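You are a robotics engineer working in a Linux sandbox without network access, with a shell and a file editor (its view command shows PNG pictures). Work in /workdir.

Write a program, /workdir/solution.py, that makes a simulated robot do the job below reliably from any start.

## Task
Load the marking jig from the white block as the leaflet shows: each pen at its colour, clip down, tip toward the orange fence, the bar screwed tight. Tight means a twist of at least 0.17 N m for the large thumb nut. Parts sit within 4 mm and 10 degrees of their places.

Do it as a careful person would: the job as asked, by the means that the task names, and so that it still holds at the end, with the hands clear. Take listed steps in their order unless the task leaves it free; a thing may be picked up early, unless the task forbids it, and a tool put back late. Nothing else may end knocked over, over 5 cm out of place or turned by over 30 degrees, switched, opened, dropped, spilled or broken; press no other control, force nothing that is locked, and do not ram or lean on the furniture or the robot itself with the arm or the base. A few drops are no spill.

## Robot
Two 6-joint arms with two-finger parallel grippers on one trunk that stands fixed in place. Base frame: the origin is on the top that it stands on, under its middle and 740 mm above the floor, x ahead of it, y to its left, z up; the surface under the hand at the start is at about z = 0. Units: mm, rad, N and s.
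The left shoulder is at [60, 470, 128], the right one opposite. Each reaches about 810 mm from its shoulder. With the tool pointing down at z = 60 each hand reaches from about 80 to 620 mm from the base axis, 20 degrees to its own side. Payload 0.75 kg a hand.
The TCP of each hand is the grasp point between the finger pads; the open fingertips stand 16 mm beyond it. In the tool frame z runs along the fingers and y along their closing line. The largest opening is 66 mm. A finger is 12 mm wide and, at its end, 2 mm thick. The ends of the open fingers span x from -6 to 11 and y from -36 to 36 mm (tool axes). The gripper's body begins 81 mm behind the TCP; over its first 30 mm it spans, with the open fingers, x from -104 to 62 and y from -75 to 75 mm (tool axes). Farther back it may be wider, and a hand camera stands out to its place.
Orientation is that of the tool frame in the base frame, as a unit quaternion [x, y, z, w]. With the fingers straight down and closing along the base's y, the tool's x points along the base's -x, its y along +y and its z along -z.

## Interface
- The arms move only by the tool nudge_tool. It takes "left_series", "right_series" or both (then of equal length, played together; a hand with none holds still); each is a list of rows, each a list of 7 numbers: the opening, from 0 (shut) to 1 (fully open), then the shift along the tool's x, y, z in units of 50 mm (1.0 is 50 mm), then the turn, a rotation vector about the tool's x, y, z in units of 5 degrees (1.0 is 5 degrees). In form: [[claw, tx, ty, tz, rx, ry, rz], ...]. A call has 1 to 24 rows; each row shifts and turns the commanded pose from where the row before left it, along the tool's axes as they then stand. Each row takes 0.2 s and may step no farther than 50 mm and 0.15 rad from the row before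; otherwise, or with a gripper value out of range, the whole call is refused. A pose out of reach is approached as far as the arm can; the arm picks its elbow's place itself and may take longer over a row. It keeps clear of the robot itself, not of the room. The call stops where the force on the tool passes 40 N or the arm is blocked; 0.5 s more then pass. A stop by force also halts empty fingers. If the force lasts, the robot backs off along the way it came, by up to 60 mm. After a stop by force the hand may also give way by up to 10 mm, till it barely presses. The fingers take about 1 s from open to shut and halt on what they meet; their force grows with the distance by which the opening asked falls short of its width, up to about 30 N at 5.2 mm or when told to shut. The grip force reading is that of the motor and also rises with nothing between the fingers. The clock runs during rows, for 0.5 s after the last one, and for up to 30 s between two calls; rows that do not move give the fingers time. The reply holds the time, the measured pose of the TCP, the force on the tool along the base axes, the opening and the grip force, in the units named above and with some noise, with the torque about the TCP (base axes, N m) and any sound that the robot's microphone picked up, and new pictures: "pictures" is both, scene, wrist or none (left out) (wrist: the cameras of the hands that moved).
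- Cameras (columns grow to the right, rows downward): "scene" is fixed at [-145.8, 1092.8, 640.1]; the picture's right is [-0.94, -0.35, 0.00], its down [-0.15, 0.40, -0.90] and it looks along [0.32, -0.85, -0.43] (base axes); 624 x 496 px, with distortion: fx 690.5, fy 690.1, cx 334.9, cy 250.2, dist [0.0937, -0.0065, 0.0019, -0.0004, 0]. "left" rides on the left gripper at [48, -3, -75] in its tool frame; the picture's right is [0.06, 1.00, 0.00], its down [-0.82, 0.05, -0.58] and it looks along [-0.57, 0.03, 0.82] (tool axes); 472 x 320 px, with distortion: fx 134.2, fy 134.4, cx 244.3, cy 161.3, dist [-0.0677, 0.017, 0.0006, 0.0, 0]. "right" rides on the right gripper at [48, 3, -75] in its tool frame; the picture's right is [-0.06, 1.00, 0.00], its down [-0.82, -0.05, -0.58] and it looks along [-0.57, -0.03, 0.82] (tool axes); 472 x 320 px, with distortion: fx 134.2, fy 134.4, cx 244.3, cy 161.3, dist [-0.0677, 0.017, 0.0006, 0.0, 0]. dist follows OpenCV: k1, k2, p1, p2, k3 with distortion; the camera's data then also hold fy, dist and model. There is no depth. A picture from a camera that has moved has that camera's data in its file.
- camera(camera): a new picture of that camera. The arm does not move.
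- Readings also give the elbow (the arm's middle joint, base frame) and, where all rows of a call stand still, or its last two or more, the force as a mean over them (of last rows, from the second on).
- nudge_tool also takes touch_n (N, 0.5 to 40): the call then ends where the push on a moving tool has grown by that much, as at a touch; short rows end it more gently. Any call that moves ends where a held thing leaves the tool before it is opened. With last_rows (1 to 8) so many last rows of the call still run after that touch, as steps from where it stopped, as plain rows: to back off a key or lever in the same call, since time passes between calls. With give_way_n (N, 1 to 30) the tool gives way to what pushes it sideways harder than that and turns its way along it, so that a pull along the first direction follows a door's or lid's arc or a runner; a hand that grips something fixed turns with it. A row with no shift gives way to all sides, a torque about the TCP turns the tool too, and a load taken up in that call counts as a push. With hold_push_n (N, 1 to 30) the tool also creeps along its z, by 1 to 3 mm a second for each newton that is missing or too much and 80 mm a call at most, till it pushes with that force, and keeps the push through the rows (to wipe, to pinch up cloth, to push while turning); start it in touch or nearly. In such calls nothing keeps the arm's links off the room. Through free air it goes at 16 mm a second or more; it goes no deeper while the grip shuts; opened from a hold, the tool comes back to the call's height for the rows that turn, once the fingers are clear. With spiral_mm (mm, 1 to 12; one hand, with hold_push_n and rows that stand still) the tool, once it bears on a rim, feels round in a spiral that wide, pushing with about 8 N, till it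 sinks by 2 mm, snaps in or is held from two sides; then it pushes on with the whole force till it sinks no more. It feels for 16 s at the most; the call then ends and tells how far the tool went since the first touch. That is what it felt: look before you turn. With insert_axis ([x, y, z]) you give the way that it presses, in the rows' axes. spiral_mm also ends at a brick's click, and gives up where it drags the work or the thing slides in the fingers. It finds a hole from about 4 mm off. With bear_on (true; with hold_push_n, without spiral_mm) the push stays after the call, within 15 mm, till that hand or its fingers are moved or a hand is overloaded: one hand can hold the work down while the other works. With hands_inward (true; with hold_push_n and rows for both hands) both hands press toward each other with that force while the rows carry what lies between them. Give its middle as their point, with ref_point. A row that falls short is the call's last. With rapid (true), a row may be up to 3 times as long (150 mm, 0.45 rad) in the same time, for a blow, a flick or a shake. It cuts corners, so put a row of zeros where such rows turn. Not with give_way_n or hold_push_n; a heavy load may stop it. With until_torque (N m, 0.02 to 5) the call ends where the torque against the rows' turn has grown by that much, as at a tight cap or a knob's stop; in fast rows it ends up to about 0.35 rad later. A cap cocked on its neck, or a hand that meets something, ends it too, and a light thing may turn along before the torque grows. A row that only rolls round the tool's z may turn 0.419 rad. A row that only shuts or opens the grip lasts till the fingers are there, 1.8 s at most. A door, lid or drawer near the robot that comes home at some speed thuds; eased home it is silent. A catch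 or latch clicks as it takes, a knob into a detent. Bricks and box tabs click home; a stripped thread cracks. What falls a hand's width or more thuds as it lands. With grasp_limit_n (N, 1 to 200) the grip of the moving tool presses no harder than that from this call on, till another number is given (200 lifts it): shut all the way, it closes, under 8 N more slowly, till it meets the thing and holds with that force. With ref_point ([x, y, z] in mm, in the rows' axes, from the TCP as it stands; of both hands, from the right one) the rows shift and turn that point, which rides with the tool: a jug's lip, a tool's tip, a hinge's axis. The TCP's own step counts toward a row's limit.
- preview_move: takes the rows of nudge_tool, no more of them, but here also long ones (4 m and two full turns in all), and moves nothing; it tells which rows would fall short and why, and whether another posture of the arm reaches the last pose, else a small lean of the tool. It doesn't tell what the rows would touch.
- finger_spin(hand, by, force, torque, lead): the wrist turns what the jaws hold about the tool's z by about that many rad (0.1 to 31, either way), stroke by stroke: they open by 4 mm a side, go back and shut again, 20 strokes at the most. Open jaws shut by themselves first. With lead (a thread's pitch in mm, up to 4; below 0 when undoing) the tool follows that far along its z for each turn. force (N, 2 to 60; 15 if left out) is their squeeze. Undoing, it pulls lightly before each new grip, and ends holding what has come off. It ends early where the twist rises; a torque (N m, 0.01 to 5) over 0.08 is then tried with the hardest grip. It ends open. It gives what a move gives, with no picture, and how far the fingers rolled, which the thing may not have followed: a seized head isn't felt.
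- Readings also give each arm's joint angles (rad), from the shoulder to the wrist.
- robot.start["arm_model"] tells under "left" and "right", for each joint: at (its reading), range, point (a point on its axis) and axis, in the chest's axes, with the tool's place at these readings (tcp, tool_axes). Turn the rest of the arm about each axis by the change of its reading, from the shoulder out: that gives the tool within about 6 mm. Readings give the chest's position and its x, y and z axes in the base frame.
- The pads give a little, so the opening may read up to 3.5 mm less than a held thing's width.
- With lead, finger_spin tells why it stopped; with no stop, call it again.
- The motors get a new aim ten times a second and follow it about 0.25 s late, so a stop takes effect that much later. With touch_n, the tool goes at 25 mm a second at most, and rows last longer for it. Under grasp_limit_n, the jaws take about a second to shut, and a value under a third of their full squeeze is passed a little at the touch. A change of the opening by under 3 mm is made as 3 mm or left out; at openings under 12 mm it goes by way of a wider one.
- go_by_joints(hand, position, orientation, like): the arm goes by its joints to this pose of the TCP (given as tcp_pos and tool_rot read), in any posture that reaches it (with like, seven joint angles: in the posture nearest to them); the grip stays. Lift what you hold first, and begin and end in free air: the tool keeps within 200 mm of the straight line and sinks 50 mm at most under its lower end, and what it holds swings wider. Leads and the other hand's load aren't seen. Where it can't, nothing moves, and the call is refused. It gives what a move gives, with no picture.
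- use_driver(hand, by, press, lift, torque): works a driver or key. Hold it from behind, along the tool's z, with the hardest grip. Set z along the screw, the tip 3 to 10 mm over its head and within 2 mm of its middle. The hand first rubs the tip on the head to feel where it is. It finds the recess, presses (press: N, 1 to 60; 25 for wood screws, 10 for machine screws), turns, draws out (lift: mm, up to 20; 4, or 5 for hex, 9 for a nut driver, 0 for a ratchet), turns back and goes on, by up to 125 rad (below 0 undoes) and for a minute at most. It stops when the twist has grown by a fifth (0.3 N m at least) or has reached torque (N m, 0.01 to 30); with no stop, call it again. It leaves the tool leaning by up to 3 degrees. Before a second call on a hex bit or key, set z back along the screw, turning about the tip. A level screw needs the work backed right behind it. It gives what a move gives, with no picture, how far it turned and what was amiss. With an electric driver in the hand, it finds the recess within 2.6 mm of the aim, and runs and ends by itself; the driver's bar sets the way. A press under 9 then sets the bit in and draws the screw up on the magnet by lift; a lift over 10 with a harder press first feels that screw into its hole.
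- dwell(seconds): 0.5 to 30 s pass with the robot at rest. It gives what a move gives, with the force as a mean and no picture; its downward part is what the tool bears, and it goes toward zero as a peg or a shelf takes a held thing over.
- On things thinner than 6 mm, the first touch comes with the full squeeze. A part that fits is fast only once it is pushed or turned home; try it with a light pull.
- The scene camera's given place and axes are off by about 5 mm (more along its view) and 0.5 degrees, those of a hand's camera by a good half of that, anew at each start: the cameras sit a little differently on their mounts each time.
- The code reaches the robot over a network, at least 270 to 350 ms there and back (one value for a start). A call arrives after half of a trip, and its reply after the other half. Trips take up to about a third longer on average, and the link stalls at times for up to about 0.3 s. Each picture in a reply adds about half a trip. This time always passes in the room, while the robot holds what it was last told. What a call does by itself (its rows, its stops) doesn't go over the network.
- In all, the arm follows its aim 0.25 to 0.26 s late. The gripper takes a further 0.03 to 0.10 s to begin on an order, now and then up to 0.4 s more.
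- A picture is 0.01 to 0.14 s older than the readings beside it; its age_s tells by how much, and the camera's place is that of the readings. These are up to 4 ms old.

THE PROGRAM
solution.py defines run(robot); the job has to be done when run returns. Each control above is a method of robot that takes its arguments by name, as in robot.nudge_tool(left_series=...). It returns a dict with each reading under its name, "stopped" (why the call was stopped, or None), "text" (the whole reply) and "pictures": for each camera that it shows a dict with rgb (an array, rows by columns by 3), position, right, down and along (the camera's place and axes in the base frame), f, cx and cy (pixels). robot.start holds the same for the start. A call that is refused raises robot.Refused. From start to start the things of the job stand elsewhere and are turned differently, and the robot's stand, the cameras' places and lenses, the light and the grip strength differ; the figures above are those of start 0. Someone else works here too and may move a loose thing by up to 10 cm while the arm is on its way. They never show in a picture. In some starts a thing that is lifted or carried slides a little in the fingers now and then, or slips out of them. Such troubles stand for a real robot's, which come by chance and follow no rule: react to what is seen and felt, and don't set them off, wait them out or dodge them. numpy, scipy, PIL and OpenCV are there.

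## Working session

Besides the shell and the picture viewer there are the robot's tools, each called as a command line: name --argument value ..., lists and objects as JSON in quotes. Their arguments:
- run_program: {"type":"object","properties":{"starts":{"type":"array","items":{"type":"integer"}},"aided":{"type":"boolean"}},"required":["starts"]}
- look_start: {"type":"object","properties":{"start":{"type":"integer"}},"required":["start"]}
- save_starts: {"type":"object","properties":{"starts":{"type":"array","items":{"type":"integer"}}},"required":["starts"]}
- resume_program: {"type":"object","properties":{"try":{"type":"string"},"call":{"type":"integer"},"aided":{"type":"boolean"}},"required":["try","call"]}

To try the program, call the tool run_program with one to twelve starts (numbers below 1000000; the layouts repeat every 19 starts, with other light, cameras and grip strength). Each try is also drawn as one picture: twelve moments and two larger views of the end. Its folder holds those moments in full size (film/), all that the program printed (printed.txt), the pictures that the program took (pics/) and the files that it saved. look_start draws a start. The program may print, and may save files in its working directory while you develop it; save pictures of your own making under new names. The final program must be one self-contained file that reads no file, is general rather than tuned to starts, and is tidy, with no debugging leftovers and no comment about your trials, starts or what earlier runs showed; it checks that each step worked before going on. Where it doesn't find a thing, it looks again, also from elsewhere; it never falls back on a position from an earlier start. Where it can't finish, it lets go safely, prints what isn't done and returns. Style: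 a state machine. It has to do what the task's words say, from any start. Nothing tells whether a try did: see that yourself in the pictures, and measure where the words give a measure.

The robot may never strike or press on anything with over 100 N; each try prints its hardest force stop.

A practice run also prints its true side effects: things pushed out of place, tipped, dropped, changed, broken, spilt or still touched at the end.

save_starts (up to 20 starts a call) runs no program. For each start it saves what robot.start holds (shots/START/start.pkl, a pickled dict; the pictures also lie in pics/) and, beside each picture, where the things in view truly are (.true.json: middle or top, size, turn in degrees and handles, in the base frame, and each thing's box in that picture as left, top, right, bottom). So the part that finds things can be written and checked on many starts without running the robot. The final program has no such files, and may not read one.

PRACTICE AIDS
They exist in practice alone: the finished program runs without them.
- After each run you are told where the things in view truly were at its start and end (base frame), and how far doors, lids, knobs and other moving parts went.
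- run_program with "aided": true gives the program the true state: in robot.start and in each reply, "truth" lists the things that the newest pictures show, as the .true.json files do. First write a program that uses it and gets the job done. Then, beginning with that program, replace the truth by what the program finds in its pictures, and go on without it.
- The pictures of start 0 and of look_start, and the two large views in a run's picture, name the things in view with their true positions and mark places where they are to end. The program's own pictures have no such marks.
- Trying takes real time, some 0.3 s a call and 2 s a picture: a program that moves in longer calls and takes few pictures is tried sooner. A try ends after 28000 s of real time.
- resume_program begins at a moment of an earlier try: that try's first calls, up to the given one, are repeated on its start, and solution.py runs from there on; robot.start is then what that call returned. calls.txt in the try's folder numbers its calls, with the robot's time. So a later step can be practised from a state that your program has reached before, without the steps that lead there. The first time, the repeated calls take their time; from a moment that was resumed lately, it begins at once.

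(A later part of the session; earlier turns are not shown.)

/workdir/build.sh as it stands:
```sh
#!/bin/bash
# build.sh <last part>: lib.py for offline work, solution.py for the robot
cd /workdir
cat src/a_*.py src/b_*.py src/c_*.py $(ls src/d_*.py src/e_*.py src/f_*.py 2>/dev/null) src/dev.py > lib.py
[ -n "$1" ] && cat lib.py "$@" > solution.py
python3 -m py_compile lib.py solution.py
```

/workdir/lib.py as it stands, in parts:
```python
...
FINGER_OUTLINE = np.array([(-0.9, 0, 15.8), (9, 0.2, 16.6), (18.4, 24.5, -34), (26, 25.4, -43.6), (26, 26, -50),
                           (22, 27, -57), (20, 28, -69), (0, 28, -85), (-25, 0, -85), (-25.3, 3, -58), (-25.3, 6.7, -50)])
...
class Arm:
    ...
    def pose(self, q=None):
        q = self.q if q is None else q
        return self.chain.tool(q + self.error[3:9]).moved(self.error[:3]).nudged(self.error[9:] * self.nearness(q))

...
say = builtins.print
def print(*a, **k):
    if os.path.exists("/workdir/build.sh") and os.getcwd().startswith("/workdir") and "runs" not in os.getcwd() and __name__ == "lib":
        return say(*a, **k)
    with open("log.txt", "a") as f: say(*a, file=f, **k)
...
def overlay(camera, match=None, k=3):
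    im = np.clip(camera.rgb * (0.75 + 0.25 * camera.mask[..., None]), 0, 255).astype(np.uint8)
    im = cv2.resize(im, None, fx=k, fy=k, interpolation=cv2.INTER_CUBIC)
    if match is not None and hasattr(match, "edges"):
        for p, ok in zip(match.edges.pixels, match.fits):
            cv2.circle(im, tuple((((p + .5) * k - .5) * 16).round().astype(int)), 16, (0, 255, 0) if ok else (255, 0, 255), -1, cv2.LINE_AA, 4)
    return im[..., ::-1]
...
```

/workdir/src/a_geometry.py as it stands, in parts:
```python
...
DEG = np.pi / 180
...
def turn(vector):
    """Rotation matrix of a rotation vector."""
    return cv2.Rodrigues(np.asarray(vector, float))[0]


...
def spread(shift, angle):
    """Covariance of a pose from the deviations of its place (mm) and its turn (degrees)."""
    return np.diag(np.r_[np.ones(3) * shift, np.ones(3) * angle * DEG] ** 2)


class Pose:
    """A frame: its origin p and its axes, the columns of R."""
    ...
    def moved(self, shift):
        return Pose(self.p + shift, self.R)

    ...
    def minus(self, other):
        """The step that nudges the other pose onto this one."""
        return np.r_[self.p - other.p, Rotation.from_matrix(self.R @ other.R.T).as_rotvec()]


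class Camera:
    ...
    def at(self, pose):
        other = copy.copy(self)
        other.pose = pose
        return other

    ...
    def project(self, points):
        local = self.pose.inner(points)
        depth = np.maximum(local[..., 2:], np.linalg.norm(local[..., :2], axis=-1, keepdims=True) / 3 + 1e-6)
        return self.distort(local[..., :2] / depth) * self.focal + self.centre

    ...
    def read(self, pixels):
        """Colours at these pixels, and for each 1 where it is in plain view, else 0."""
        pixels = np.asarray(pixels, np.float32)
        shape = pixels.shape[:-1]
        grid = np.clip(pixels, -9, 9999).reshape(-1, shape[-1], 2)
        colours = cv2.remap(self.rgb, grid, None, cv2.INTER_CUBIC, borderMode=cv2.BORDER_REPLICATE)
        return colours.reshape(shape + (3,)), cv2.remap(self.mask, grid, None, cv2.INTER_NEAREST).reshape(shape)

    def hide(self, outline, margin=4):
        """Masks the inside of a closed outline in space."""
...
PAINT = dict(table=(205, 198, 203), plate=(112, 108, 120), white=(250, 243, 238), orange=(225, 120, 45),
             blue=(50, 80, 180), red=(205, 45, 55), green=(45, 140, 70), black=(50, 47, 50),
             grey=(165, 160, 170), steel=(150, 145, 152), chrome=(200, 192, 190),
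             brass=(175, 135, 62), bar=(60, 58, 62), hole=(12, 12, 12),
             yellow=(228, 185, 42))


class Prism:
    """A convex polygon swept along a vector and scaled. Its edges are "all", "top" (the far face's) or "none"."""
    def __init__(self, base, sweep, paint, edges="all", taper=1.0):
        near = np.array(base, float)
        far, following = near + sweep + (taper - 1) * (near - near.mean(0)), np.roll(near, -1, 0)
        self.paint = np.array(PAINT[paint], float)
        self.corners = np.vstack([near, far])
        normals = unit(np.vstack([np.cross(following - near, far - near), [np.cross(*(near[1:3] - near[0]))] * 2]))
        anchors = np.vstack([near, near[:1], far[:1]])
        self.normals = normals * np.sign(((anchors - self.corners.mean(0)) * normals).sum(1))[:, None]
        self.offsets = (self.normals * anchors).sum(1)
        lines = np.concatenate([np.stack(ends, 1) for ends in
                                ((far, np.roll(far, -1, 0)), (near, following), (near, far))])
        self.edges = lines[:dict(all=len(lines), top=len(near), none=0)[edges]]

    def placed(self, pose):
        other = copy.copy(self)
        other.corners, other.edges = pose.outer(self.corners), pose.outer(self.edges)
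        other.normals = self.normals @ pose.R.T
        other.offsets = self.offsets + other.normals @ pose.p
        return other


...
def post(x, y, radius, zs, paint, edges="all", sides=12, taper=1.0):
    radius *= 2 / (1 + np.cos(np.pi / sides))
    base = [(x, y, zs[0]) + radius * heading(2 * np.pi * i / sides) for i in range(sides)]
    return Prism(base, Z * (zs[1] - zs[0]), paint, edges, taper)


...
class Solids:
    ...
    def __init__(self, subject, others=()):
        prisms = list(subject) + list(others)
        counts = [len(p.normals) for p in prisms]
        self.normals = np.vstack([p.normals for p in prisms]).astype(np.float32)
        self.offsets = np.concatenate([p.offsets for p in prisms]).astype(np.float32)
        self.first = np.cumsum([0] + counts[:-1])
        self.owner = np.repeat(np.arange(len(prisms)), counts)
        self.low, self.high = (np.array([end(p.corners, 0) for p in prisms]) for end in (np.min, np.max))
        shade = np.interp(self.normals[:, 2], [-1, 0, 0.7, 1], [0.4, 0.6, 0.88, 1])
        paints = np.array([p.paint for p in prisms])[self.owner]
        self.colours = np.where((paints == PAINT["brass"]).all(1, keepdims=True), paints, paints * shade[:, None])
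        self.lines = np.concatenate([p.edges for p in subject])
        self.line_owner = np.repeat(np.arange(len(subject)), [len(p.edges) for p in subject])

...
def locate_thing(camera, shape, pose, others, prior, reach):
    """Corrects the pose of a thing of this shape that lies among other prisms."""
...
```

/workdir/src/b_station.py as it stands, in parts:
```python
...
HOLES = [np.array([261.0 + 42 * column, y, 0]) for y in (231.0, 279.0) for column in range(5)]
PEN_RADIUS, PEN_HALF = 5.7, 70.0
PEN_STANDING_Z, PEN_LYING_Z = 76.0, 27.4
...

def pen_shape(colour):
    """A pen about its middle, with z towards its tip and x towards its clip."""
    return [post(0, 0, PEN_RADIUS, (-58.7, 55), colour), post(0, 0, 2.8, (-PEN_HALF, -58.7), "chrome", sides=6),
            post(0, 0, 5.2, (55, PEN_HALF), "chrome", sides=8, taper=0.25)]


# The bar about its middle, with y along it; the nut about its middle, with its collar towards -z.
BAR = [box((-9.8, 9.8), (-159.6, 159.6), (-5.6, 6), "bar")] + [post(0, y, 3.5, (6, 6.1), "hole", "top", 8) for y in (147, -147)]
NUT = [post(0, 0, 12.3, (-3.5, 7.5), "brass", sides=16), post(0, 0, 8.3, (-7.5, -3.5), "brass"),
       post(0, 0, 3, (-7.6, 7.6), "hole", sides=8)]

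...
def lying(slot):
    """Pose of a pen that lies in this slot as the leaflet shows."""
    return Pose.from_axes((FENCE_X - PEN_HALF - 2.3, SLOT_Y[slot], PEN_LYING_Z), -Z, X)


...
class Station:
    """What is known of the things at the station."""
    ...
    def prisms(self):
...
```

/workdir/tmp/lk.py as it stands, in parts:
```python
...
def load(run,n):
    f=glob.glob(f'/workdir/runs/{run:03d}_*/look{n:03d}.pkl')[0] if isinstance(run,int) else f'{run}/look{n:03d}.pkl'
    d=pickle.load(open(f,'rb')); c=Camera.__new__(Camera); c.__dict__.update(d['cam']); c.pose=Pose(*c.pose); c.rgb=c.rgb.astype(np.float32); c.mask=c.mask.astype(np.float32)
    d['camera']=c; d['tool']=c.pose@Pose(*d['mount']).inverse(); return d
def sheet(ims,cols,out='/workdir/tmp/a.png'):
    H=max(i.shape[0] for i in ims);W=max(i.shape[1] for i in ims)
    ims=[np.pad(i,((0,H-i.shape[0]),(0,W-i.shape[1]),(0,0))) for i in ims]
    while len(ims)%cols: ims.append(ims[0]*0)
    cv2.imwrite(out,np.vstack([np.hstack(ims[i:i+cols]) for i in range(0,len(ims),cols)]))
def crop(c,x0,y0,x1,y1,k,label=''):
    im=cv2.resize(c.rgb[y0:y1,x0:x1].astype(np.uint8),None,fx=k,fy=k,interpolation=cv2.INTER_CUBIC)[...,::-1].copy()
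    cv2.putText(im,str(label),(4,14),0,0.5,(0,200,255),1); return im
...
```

```bash
cd /workdir; cat src/x7.py; cat src/x3.py; cat src/x5.py; cat src/x6.py; cat tmp/lk.py tmp/ds.py; cat tmp/p9.py; ls runs; ls shots | head -30
```

```text
def vantage(arm, target, distance, tilts=(0, 12, 24, 36), xs=(-X,)):
    away = unit((np.array(target) - arm.error[:3] - arm.chain.shoulder) * (1, 1, 0))
    obst = arm.obstacles()
    for tilt in tilts:
        for x in xs:
            R = Pose.from_axes((0, 0, 0), x, away * np.sin(tilt * DEG) - Z * np.cos(tilt * DEG)).R
            pose = Pose(target - R @ (arm.mount.p + Z * distance), R)
            if margin(arm, [pose]) > 0.08 and obst.clearance(pose.outer(arm.outline())).min() > 15:
                return pose
    raise Trouble("no vantage")
def run(robot):
    n = which(robot); robot = Timed(robot)
    S, L, R = begin(robot)
    seen = {}
    def note(a):
        for t in a.last_truth or []:
            if t["name"] in ("clamp bar", "large thumb nut"): seen[(t["name"], tuple(np.round(np.array(t["centre"]) / 8)))] = t
    def view(a, pose, tag):
        a.swing(pose); a.look(); note(a); print("VIEW", COUNT[0], tag)
    note(L); note(R)
    R.swing(Pose((250, -350, 300), DOWN))
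    view(L, Pose((270, 40, 200), DOWN), "strip")
    Rm = Pose.from_axes((0, 0, 0), Z, unit((0, -1, -0.9))).R
    view(L, Pose(np.array((345, 255, 95)) - Rm @ (L.mount.p + Z * 160), Rm), "pens")
    for a, o, spots in ((L, R, [(130, 100, 0), (400, 60, 0)]), (R, L, [(130, -180, 0), (400, -170, 0)])):
        for s in spots:
            try: view(a, vantage(a, np.array(s), 340), "table")
            except Trouble as e: print(e, s)
        a.swing(Pose((260, 330 if a is L else -350, 300), DOWN))
    for (name, _), t in list(seen.items()):
        c = np.array(t["centre"]) - OFFSET
        a = R if c[1] < -20 else L
        try:
            view(a, vantage(a, c, 240 if name == "clamp bar" else 170, xs=(-X, Y, -Y)), name)
        except Trouble as e: print(e, name, c)
        a.swing(Pose((260, 330 if a is L else -350, 300), DOWN))
    pickle.dump((n, OFFSET, list(seen.values())), open("seen.pkl", "wb"))
    robot.report()
def bars(robot, grasp):
    S, L, R = begin(robot)
    bar = truth(R, "clamp bar", np.zeros(3)) or truth(L, "clamp bar", np.zeros(3))
    B = np.array(bar["centre"]) - OFFSET; along = heading(wrap(bar["yaw"] * DEG - np.pi / 2, np.pi) + np.pi / 2)
    nuts = {tuple(t["centre"]) for a in (L, R) for t in a.last_truth if t["name"] == "large thumb nut"}
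    print(B, along, nuts)
    L.swing(Pose((260, 300, 300), DOWN))
    def tilt(p, deg): return Pose(p, turn(Y * -deg * DEG) @ DOWN)
    for p, deg in (((400, -150, 200), 25), (B - along * 147 + (30, 0, 95), 20), ((392, -150, 100), 0)):
        try: R.swing(tilt(p, deg)); R.look(); truth(R, "leaflet", B)
        except Trouble as e: print(e)
    for n in nuts:
        N = np.array(n) - OFFSET
        for d, deg in (((45, 0, 60), 0), ((0, 0, 45), 0), ((-10, 0, 40), 25)):
            try: R.swing(tilt(N + d, deg)); R.look()
            except Trouble as e: print(e)
    R.swing(Pose((300, -300, 250), DOWN))
    for p, deg in (((400, 100, 230), 25), (B + along * 147 + (30, -30, 170), 20)):
        try: L.swing(tilt(p, deg)); L.look(); truth(L, "leaflet", B)
        except Trouble as e: print(e)
    if not grasp: return
    hold = slant(B + Z * 3.5, -along)
    print("margin", margin(L, [hold]), L.solve(hold))
    L.opening = 36
    L.swing(hold.moved(Z * 35)); L.look()
    L.slide(hold, pace=6); L.settle(hold); state(L, "at", hold); L.look()
    L.grip(0); state(L, "grip", hold); L.look(); truth(L, "clamp bar", B)
    here = L.pose()
    L.slide(here.moved(Z * 60), pace=8); state(L, "lifted", here.moved(Z * 60)); L.look(); truth(L, "clamp bar", B)
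    L.note(robot.dwell(seconds=1)); print(L.reply["text"])
    put = slant(np.array([347.1, 0, 43.5]), -Y)
    L.slide(put.moved(Z * 45)); state(L, "over", put.moved(Z * 45)); L.look(); truth(L, "clamp bar", B)
    R.swing(Pose((392, -150, 115), DOWN)); R.look()
    L.slide(put.moved(Z * 30), pace=4); L.settle(put.moved(Z * 30), (0.6, 0.6, 1.5)); state(L, "near", put.moved(Z * 30)); L.look(); R.look(); truth(R, "clamp bar", B)
    L.slide(put.moved(Z * 18), pace=3); state(L, "in", put.moved(Z * 18)); R.look(); truth(R, "clamp bar", B)
    L.slide(put, pace=4); state(L, "down", put); L.look(); R.look(); truth(R, "clamp bar", B)
    L.grip(30); L.slide(L.pose().moved(Z * 50)); L.look(); R.look(); truth(R, "clamp bar", B)
def run(robot):
    n = which(robot); robot = Timed(robot)
    try:
        pens(robot) if n in (3, 5) else bars(robot, n in (0, 17, 2))
    finally:
        robot.report()
def run(robot):
    S = Station(); L = Arm(robot, "left", S)
    L.jump(L.pose().moved(Z * 20))
    L.travel([L.reach(Pose((340, 147, 230), DOWN))])
    def show(tag, r):
        print(tag, r["t"], ((np.array(r["left_joint angles"])[MOVING_JOINTS] - L.aim) * 1000).round(), np.array(r["left_tcp_pos"]) - L.chain.tool(L.aim).p, np.array(r["left_tcp_pos"]) - L.chain.tool(np.array(r["left_joint angles"])[MOVING_JOINTS]).p, r["left_ft_force"], r["left_torque"])
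    for k in range(2): show("dwell", robot.dwell(seconds=0.5))
    print(robot.camera(camera="left")["text"])
    for k in range(10): L.send([L.aim]); show("zero", L.reply)
    for j in (0, 2, 3, 4):
        for k in range(10):
            L.send([L.aim + np.eye(6)[j] * 0.004 * (1 if k < 5 else -1)]); show(f"j{j}", L.reply)
def run(robot):
    n = which(robot); robot = Timed(robot)
    try:
        pens(robot, n)
    finally:
        robot.report()
        print("\n" * 3 + "." * 1500)
import sys; sys.path.insert(0,'/workdir')
from lib import *
import glob
def load(run,n):
    f=glob.glob(f'/workdir/runs/{run:03d}_*/look{n:03d}.pkl')[0] if isinstance(run,int) else f'{run}/look{n:03d}.pkl'
    d=pickle.load(open(f,'rb')); c=Camera.__new__(Camera); c.__dict__.update(d['cam']); c.pose=Pose(*c.pose); c.rgb=c.rgb.astype(np.float32); c.mask=c.mask.astype(np.float32)
    d['camera']=c; d['tool']=c.pose@Pose(*d['mount']).inverse(); return d
def sheet(ims,cols,out='/workdir/tmp/a.png'):
    H=max(i.shape[0] for i in ims);W=max(i.shape[1] for i in ims)
    ims=[np.pad(i,((0,H-i.shape[0]),(0,W-i.shape[1]),(0,0))) for i in ims]
    while len(ims)%cols: ims.append(ims[0]*0)
    cv2.imwrite(out,np.vstack([np.hstack(ims[i:i+cols]) for i in range(0,len(ims),cols)]))
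def crop(c,x0,y0,x1,y1,k,label=''):
    im=cv2.resize(c.rgb[y0:y1,x0:x1].astype(np.uint8),None,fx=k,fy=k,interpolation=cv2.INTER_CUBIC)[...,::-1].copy()
    cv2.putText(im,str(label),(4,14),0,0.5,(0,200,255),1); return im
if __name__=='__main__':
    run=int(sys.argv[1]); x0,y0,x1,y1=map(int,sys.argv[2].split(',')); k=float(sys.argv[3]); cols=int(sys.argv[4])
    sheet([crop(load(run,int(n))['camera'],x0,y0,x1,y1,k,n) for n in sys.argv[5:]],cols)
import sys; sys.path.insert(0,'/workdir/tmp')
from rect import *
RUNS={int(d.split('start')[1])%19:d for d in sorted(glob.glob('/workdir/runs/01[34]_start*'))}
def seen(L):
    n,off,ts=pickle.load(open(RUNS[L]+'/seen.pkl','rb'))
    return [(t['name'],np.array(t['centre'])-off,t) for t in ts]
import sys; sys.path.insert(0,'/workdir/tmp')
from ds import *
ims=[]
slots=[0,1,2,3,4,5,6,9,8,7]
for s,off in ((3,(0,0,0)),(5,(-50,50,0)),(14,(0,0,0)),(2,(0,100,0))):
    S=Station(); S.strip=['blue']*3+['red']*2+['green']*2+['black','grey','grey']
    for i,slot in enumerate(slots):
        line=f'{s} {slot} {S.strip[slot][:4]}'
        for k in (3,5):
            d=load(f'/workdir/runs/012_start{s}',53+6*i+k); c=d['camera']
            ts=[t for t in d['truth'] if t['name']=='thick pen']
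            t=min(ts,key=lambda t:np.linalg.norm(np.array(t['centre'])-off-lying(slot).p)); T=np.array(t['centre'])-off
            guess=Pose(T,lying(slot).R).moved((3,0.5,0.5))
            pose,m=locate_thing(c,pen_shape(S.strip[slot]),guess,S.prisms(),spread((4,1,1),(0.5,1,1)),12)
            line+=f' | {(pose.p-T).round(1)} tilt {pose.R[2,2]/DEG:.1f}/{t["tilt"]} yaw {pose.R[1,2]/DEG:.1f} n{m.count} g{m.good:.2f} sx{m.cov[0,0]**.5:.2f}'
            if i in (0,7,9) and s in(3,5): ims.append(overlay(c,m,4)[100:1000,860:1120])
        print(line); S.loaded.add(slot)
sheet(ims,6)
002_start1
003_start6
004_start3
005_start3
006_start3
006_start5
007_start0
007_start10
007_start12
007_start17
007_start3
007_start5
008_start14
008_start18
008_start3
008_start5
009_start18
010_start3
011_start3
012_start14
012_start2
012_start3
012_start5
013_start19
013_start20
013_start21
013_start22
013_start23
013_start24
013_start25
013_start26
013_start27
013_start28
014_start29
014_start30
014_start31
014_start32
014_start33
014_start34
014_start35
014_start36
014_start37
0
1
10
11
12
13
14
15
16
17
18
2
3
4
5
6
7
8
9
```

View /workdir/start0/pics/000_scene.png

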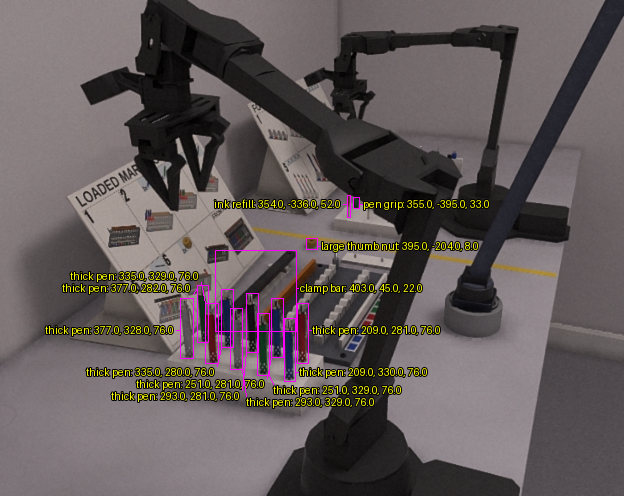

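```bash
cd /workdir; cat tmp/rect.py; python3 - <<'E'
import sys; sys.path.insert(0,'/workdir/tmp')
from lk import *
ims=[]
for n in (53+6*4+0,53+6*4+1,53+6*4+3,53+6*4+4,53+6*4+5,53+6*8+5):
    d=load('/workdir/runs/012_start3',n); ims.append(crop(d['camera'],60,0,420,320,1.6,n))
sheet(ims,3)
E
```

```text
import sys; sys.path.insert(0,'/workdir/tmp')
from lk import *
def rect(c,x0,x1,y0,y1,z,k=2.5,grid=20,label=''):
    xs=np.arange(x1,x0,-1/k); ys=np.arange(y1,y0,-1/k)
    P=np.stack(np.meshgrid(xs,ys,[float(z)],indexing='ij'),-1)[:,:,0]
    col,vis=c.read(c.project(P)); im=np.clip(col*(0.6+0.4*vis[...,None]),0,255).astype(np.uint8)[...,::-1].copy()
    for x in range(int(np.ceil(x0/grid))*grid,x1,grid):
        cv2.putText(im,str(x),(0,int((x1-x)*k)+4),0,0.35,(0,0,255),1)
        for y in range(int(np.ceil(y0/grid))*grid,y1,grid): cv2.circle(im,(int((y1-y)*k),int((x1-x)*k)),1,(0,0,255),-1)
    for y in range(int(np.ceil(y0/grid))*grid,y1,grid*2): cv2.putText(im,str(y),(int((y1-y)*k)-12,10),0,0.35,(0,0,255),1)
    cv2.putText(im,str(label),(30,28),0,0.5,(255,0,0),1)
    return im
```

View /workdir/tmp/a.png

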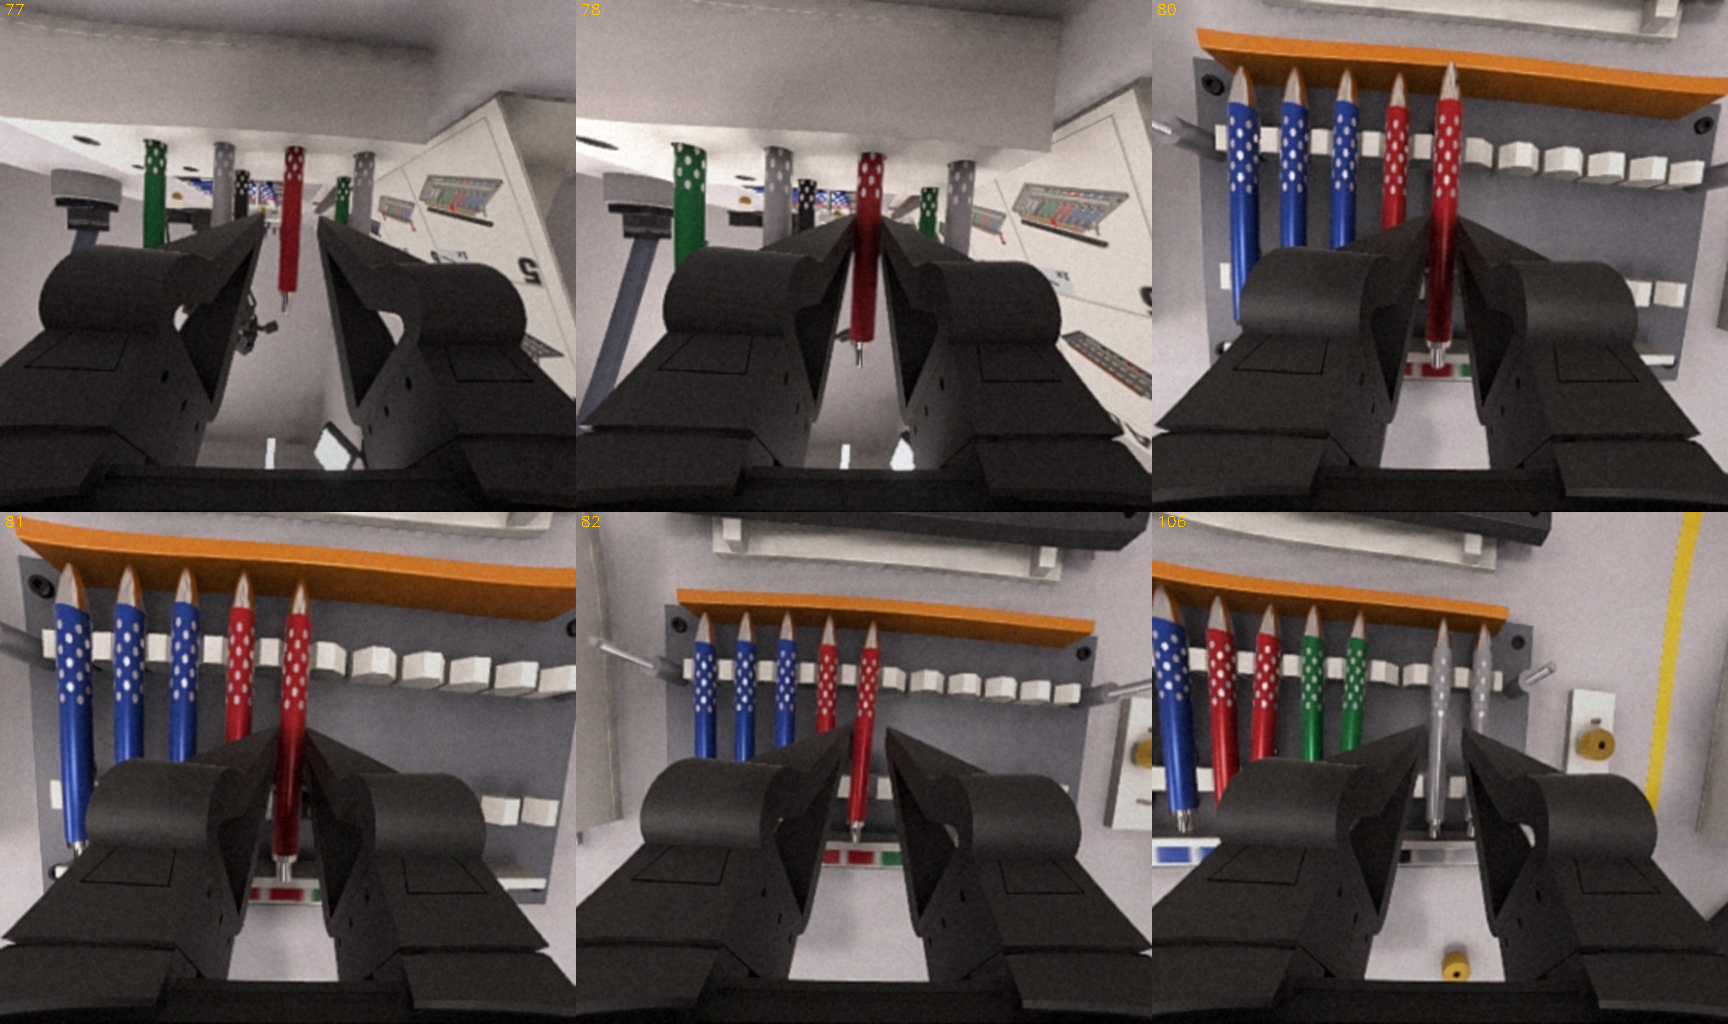

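```bash
cd /workdir; cat > tmp/p10.py <<'E'
import sys; sys.path.insert(0,'/workdir/tmp')
from ds import *
ims=[]
slots=[0,1,2,3,4,5,6,9,8,7]
for s,off in ((14,(0,0,0)),(2,(0,100,0))):
    for i in (0,4,6,7,9):
        slot=slots[i]
        d=load(f'/workdir/runs/012_start{s}',53+6*i+3); c=d['camera']
        ts=[t for t in d['truth'] if t['name']=='thick pen']
        t=min(ts,key=lambda t:np.linalg.norm(np.array(t['centre'])-off-lying(slot).p)); T=np.array(t['centre'])-off
        k=6
        xs=np.arange(76,-76,-1/k); ys=np.arange(12,-12,-1/k)
        P=np.stack(np.meshgrid(xs,ys,[0.0],indexing='ij'),-1)[:,:,0]+T
        col,vis=c.read(c.project(P)); im=np.clip(col*1.2,0,255).astype(np.uint8)[...,::-1].copy()
        for x in range(-70,71,10):
            cv2.putText(im,str(x),(0,int((76-x)*k)+4),0,0.35,(0,255,255),1)
            for y in (-5.7,5.7): cv2.circle(im,(int((12-y)*k),int((76-x)*k)),1,(0,255,255),-1)
        ims.append(im); print(T,t['tilt'],t.get('size'),c.pose.p-T)
sheet(ims,10)
E
python3 tmp/p10.py
```

```text
[310. 117.  38.] 90 [16.0, 12.0, 140.0] [-8.68  2.18 89.61]
[313.  14.  37.] 89 [16.0, 12.0, 140.0] [-10.46   1.77  89.93]
[312. -38.  36.] 88 [16.0, 12.0, 140.0] [-9.35  2.37 88.61]
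[ 311. -116.   39.] 89 [16.0, 12.0, 140.0] [-9.42 17.92 89.29]
[311. -66.  36.] 90 [16.0, 12.0, 140.0] [-8.9   3.09 88.84]
[310. 117.  36.] 89 [16.0, 12.0, 140.0] [-5.68  3.23 97.2 ]
[309.  13.  39.] 89 [16.0, 12.0, 140.0] [-4.9   2.59 95.58]
[311. -38.  36.] 89 [16.0, 12.0, 140.0] [-7.41  3.21 97.69]
[ 311. -116.   36.] 89 [16.0, 12.0, 140.0] [-6.73  2.93 96.8 ]
[311. -64.  36.] 91 [16.0, 12.0, 140.0] [-6.91  3.5  97.91]
```

View /workdir/tmp/a.png

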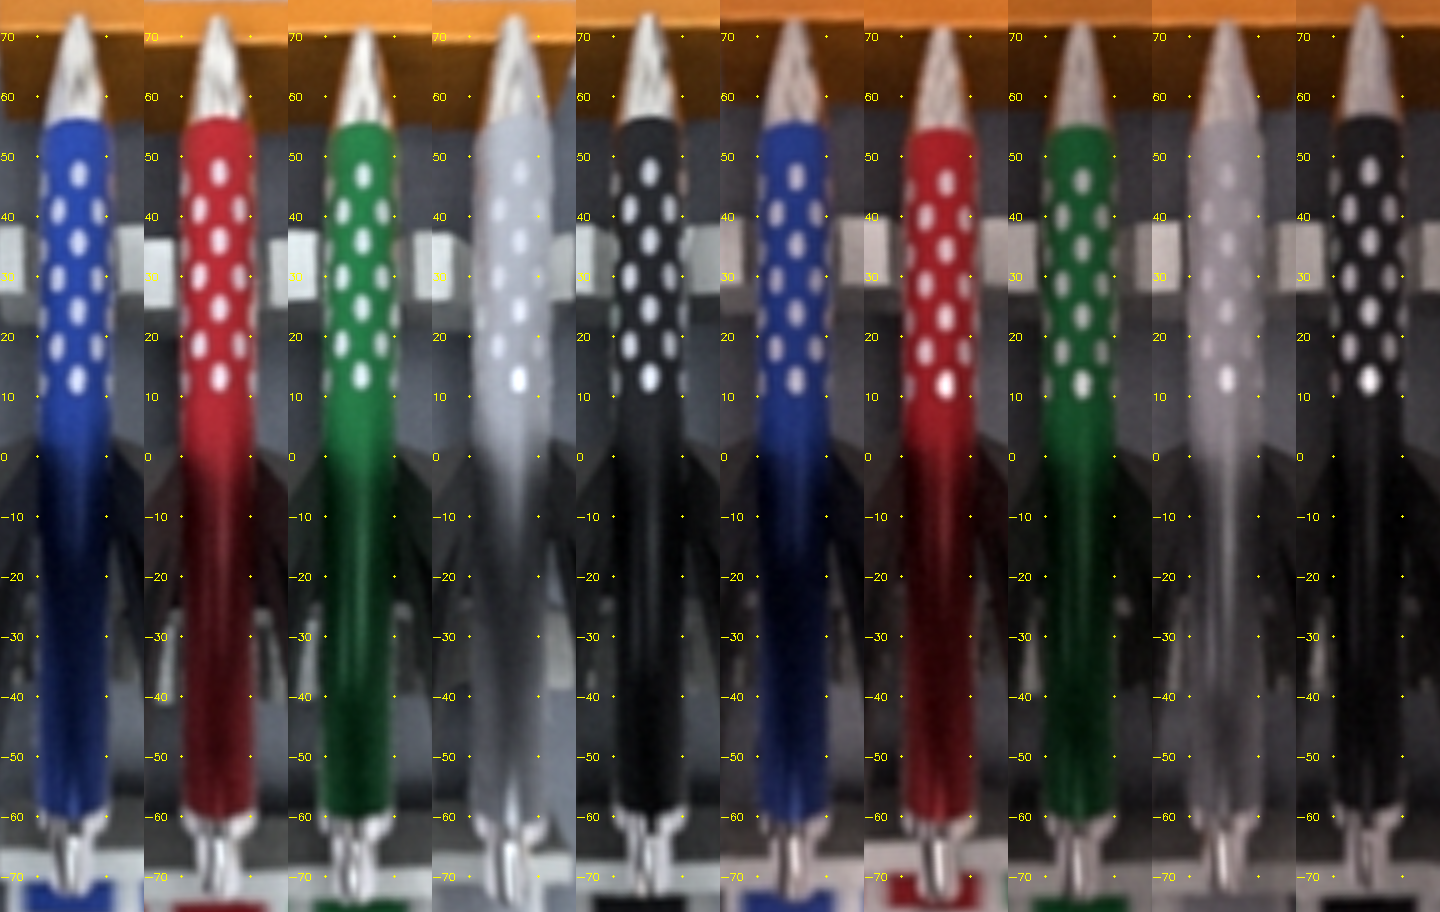

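```bash
cd /workdir; python3 - <<'E'
import re
s=open('src/a_geometry.py').read()
s=s.replace('''             yellow=(228, 185, 42))
''','''             yellow=(228, 185, 42))
UNSHADED = ("blue", "red", "green", "black", "grey", "chrome", "brass")
''')
s=s.replace('''        self.paint = np.array(PAINT[paint], float)
''','')
s=s.replace('''        self.offsets = (self.normals * anchors).sum(1)
        lines''','''        self.offsets = (self.normals * anchors).sum(1)
        self.paint = paint
        lines''')
s=s.replace('''        paints = np.array([p.paint for p in prisms])[self.owner]
        self.colours = np.where((paints == PAINT["brass"]).all(1, keepdims=True), paints, paints * shade[:, None])
''','''        shade[np.array([p.paint in UNSHADED for p in prisms])[self.owner]] = 0.95
        self.colours = np.array([PAINT[p.paint] for p in prisms])[self.owner] * shade[:, None]
''')
open('src/a_geometry.py','w').write(s)
s=open('src/b_station.py').read()
a=s.index('def pen_shape'); b=s.index('# The bar about')
s=s[:a]+'''def pen_shape(colour):
    """A pen about its middle, with z towards its tip and x towards its clip."""
    return [post(0, 0, PEN_RADIUS, (-55.7, 50.5), colour), post(0, 0, 2.7, (-PEN_HALF, -58.7), "chrome", sides=6),
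            post(0, 0, 5.6, (-58.7, -55.7), "chrome", "none", 8), post(0, 0, 5.4, (50.5, PEN_HALF), "chrome", sides=8, taper=0.25)]


# The dots on a pen's grip repeat every quarter turn.
PEN_DOTS = [Prism([(5, -1.2, z - 2), (5, 1.2, z - 2), (5, 1.2, z + 2), (5, -1.2, z + 2)], X * 1.1, "white", "top")
            .placed(Pose((0, 0, 0), turn(Z * k * np.pi / 4))) for k in range(8) for z in np.arange(11.1 + 5.15 * (k % 2), 43, 10.3)]
'''+s[b:]
s=s.replace('PEN_RADIUS, PEN_HALF = 5.7, 70.0','PEN_RADIUS, PEN_HALF = 5.9, 70.0')
open('src/b_station.py','w').write(s)
E
./build.sh
cat > tmp/p9.py <<'E'
import sys; sys.path.insert(0,'/workdir/tmp')
from ds import *
ims=[]
slots=[0,1,2,3,4,5,6,9,8,7]
def remask(d):
    c=d['camera']; m=Pose(*d['mount']); t=c.at(m); t.mask=np.ones_like(c.mask)
    for side in (1,-1): t.hide((FINGER_OUTLINE + Y * d['width'] / 2) * (1, side, 1),2)
    t.hide([(0, -90, -69), (0, 90, -69), (0, 90, -110), (0, -90, -110)])
    c.mask=t.mask; return c
rng=np.random.default_rng(0)
for s,off in ((3,(0,0,0)),(5,(-50,50,0)),(14,(0,0,0)),(2,(0,100,0)))[int(sys.argv[1]):int(sys.argv[2])]:
    S=Station(); S.strip=['blue']*3+['red']*2+['green']*2+['black','grey','grey']
    for i,slot in enumerate(slots):
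        line=f'{s} {slot} {S.strip[slot][:4]}'
        for k in (3,5):
            d=load(f'/workdir/runs/012_start{s}',53+6*i+k); c=remask(d)
            ts=[t for t in d['truth'] if t['name']=='thick pen']
            t=min(ts,key=lambda t:np.linalg.norm(np.array(t['centre'])-off-lying(slot).p)); T=np.array(t['centre'])-off
            guess=Pose(T+(0,0,1),lying(slot).R).moved((3,0.5,0.5)) if k==3 else lying(slot)
            t0=time.time()
            pose,m=locate_thing(c,pen_shape(S.strip[slot])+PEN_DOTS,guess,S.prisms(),spread((4,1.5,2),(10,2,1)),12)
            r=pose.minus(lying(slot))[3:]/DEG
            line+=f' | {(pose.p-T).round(1)} rot {r.round(1)} /{t["tilt"]} n{m.count} g{m.good:.2f} sx{m.cov[0,0]**.5:.2f}'
            if i in (0,4,7,9) and s in(3,14): ims.append(overlay(c,m,4)[100:1000,890:1090])
        say(line); S.loaded.add(slot)
sheet(ims,8); say(time.time()-t0)
E
python3 tmp/p9.py 0 2
```

```text
3 0 blue | [-0.3  0.7  1.3] rot [-6.8 -0.4  0.1] /89 n153 g0.63 sx0.12 | [0.1 0.2 0.9] rot [ 3.9 -0.6  0. ] /90 n130 g0.82 sx0.17
3 1 blue | [ 6.  -0.2 -2.4] rot [-13.7   5.6  -0.1] /90 n150 g0.42 sx0.30 | [0.1 0.2 0.7] rot [-2.2  1.  -0.1] /90 n133 g0.71 sx0.17
3 2 blue | [-4.1  0.7 -0.6] rot [ 9.5 -6.5  0.5] /89 n177 g0.52 sx0.12 | [-0.2  0.2  0.7] rot [-3.   0.7  0. ] /90 n131 g0.76 sx0.17
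3 3 red | [ 3.9 -0.3  3.4] rot [-7.1  3.9  0. ] /91 n164 g0.45 sx0.19 | [-0.3  0.   0.2] rot [3.3 1.5 0.2] /90 n133 g0.78 sx0.16
3 4 red | [ 6.6  0.4 -3.8] rot [1.9 3.  0.1] /89 n131 g0.56 sx0.26 | [-3.2  2.1 -5.5] rot [-0.7 -2.9 -2.3] /88 n111 g0.80 sx0.19
3 5 gree | [ 5.9 -0.9 -4.3] rot [-7.5  4.3  0.7] /90 n152 g0.49 sx0.21 | [-0.1  0.2  0.9] rot [ 3.1 -0.5 -0.1] /90 n135 g0.83 sx0.17
3 6 gree | [3.7 1.7 3.4] rot [ 3.2  4.5 -1. ] /90 n145 g0.54 sx0.23 | [-4.   2.1 -3.6] rot [-1.5 -2.3 -2.4] /88 n147 g0.53 sx0.23
3 9 grey | [4.8 0.4 0.8] rot [-1.3 -0.6 -0.3] /90 n168 g0.40 sx0.36 | [-0.3 -0.3  1.6] rot [-4.5  0.4 -0. ] /90 n120 g0.64 sx0.23
3 8 grey | [ 7.3 -1.6 -1.1] rot [29.9  1.3 -0.2] /90 n150 g0.38 sx0.47 | [ 0.  -0.5 -0. ] rot [3.1 0.8 0.1] /90 n149 g0.58 sx0.23
3 7 blac | [0.1 0.4 1.2] rot [-8.3 -0.9 -0.3] /90 n172 g0.61 sx0.12 | [-0.1 -0.1  0.4] rot [-4.9  0.6  0.1] /90 n134 g0.72 sx0.16
5 0 blue | [ 6.3 -1.2 -2.6] rot [-16.2   0.4   0. ] /89 n171 g0.50 sx0.34 | [-0.1 -0.1  0.9] rot [ 3.  -0.1  0.3] /90 n148 g0.74 sx0.15
5 1 blue | [3.8 1.4 4.2] rot [12.8  3.5 -0.4] /91 n175 g0.44 sx0.14 | [0.  0.4 0.9] rot [ 0.2  0.8 -0.2] /90 n148 g0.68 sx0.15
5 2 blue | [3. 0. 4.] rot [-0.5  3.3 -0.3] /90 n163 g0.54 sx0.15 | [0.3 0.4 1.3] rot [ 5.8 -0.1 -0.3] /90 n147 g0.75 sx0.14
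5 3 red | [-0.2  2.   1.4] rot [-23.6  -0.5  -0.2] /90 n185 g0.46 sx0.11 | [-3.   2.2 -4.9] rot [-0.3 -3.3 -1.9] /88 n131 g0.67 sx0.18
5 4 red | [-0.2 -1.   1.4] rot [-39.2  -0.7  -0.1] /90 n175 g0.60 sx0.10 | [-0.3  0.4  1.3] rot [ 5.9 -0.8 -0.3] /90 n145 g0.77 sx0.14
5 5 gree | [-0.   1.5  1.4] rot [-36.7  -1.5  -0.9] /91 n189 g0.47 sx0.12 | [0.7 1.7 0.1] rot [17.   2.9 -2.6] /88 n155 g0.51 sx0.17
5 6 gree | [ 0.  -0.2  1.4] rot [16.1 -0.5  0.3] /90 n180 g0.59 sx0.11 | [-0.3  0.4  1.1] rot [ 0.6 -0.8 -0.4] /90 n140 g0.70 sx0.15
5 9 grey | [ 3.5 -0.9  5. ] rot [-10.7   4.1   0.3] /90 n225 g0.55 sx0.20 | [-0.1 -0.3  0.8] rot [4.3 0.3 0.2] /90 n141 g0.63 sx0.20
5 8 grey | [3.  0.6 4.4] rot [ 9.9  4.7 -0. ] /90 n193 g0.56 sx0.15 | [ 0.5 -0.1  0.7] rot [-2.1  0.9  0.2] /90 n147 g0.65 sx0.24
5 7 blac | [-0.1  0.2  2. ] rot [ 6.2 -0.8 -0.4] /90 n192 g0.51 sx0.10 | [0.1 0.3 1. ] rot [ 7.5 -0.3 -0.3] /90 n140 g0.78 sx0.15
0.6916947364807129
```

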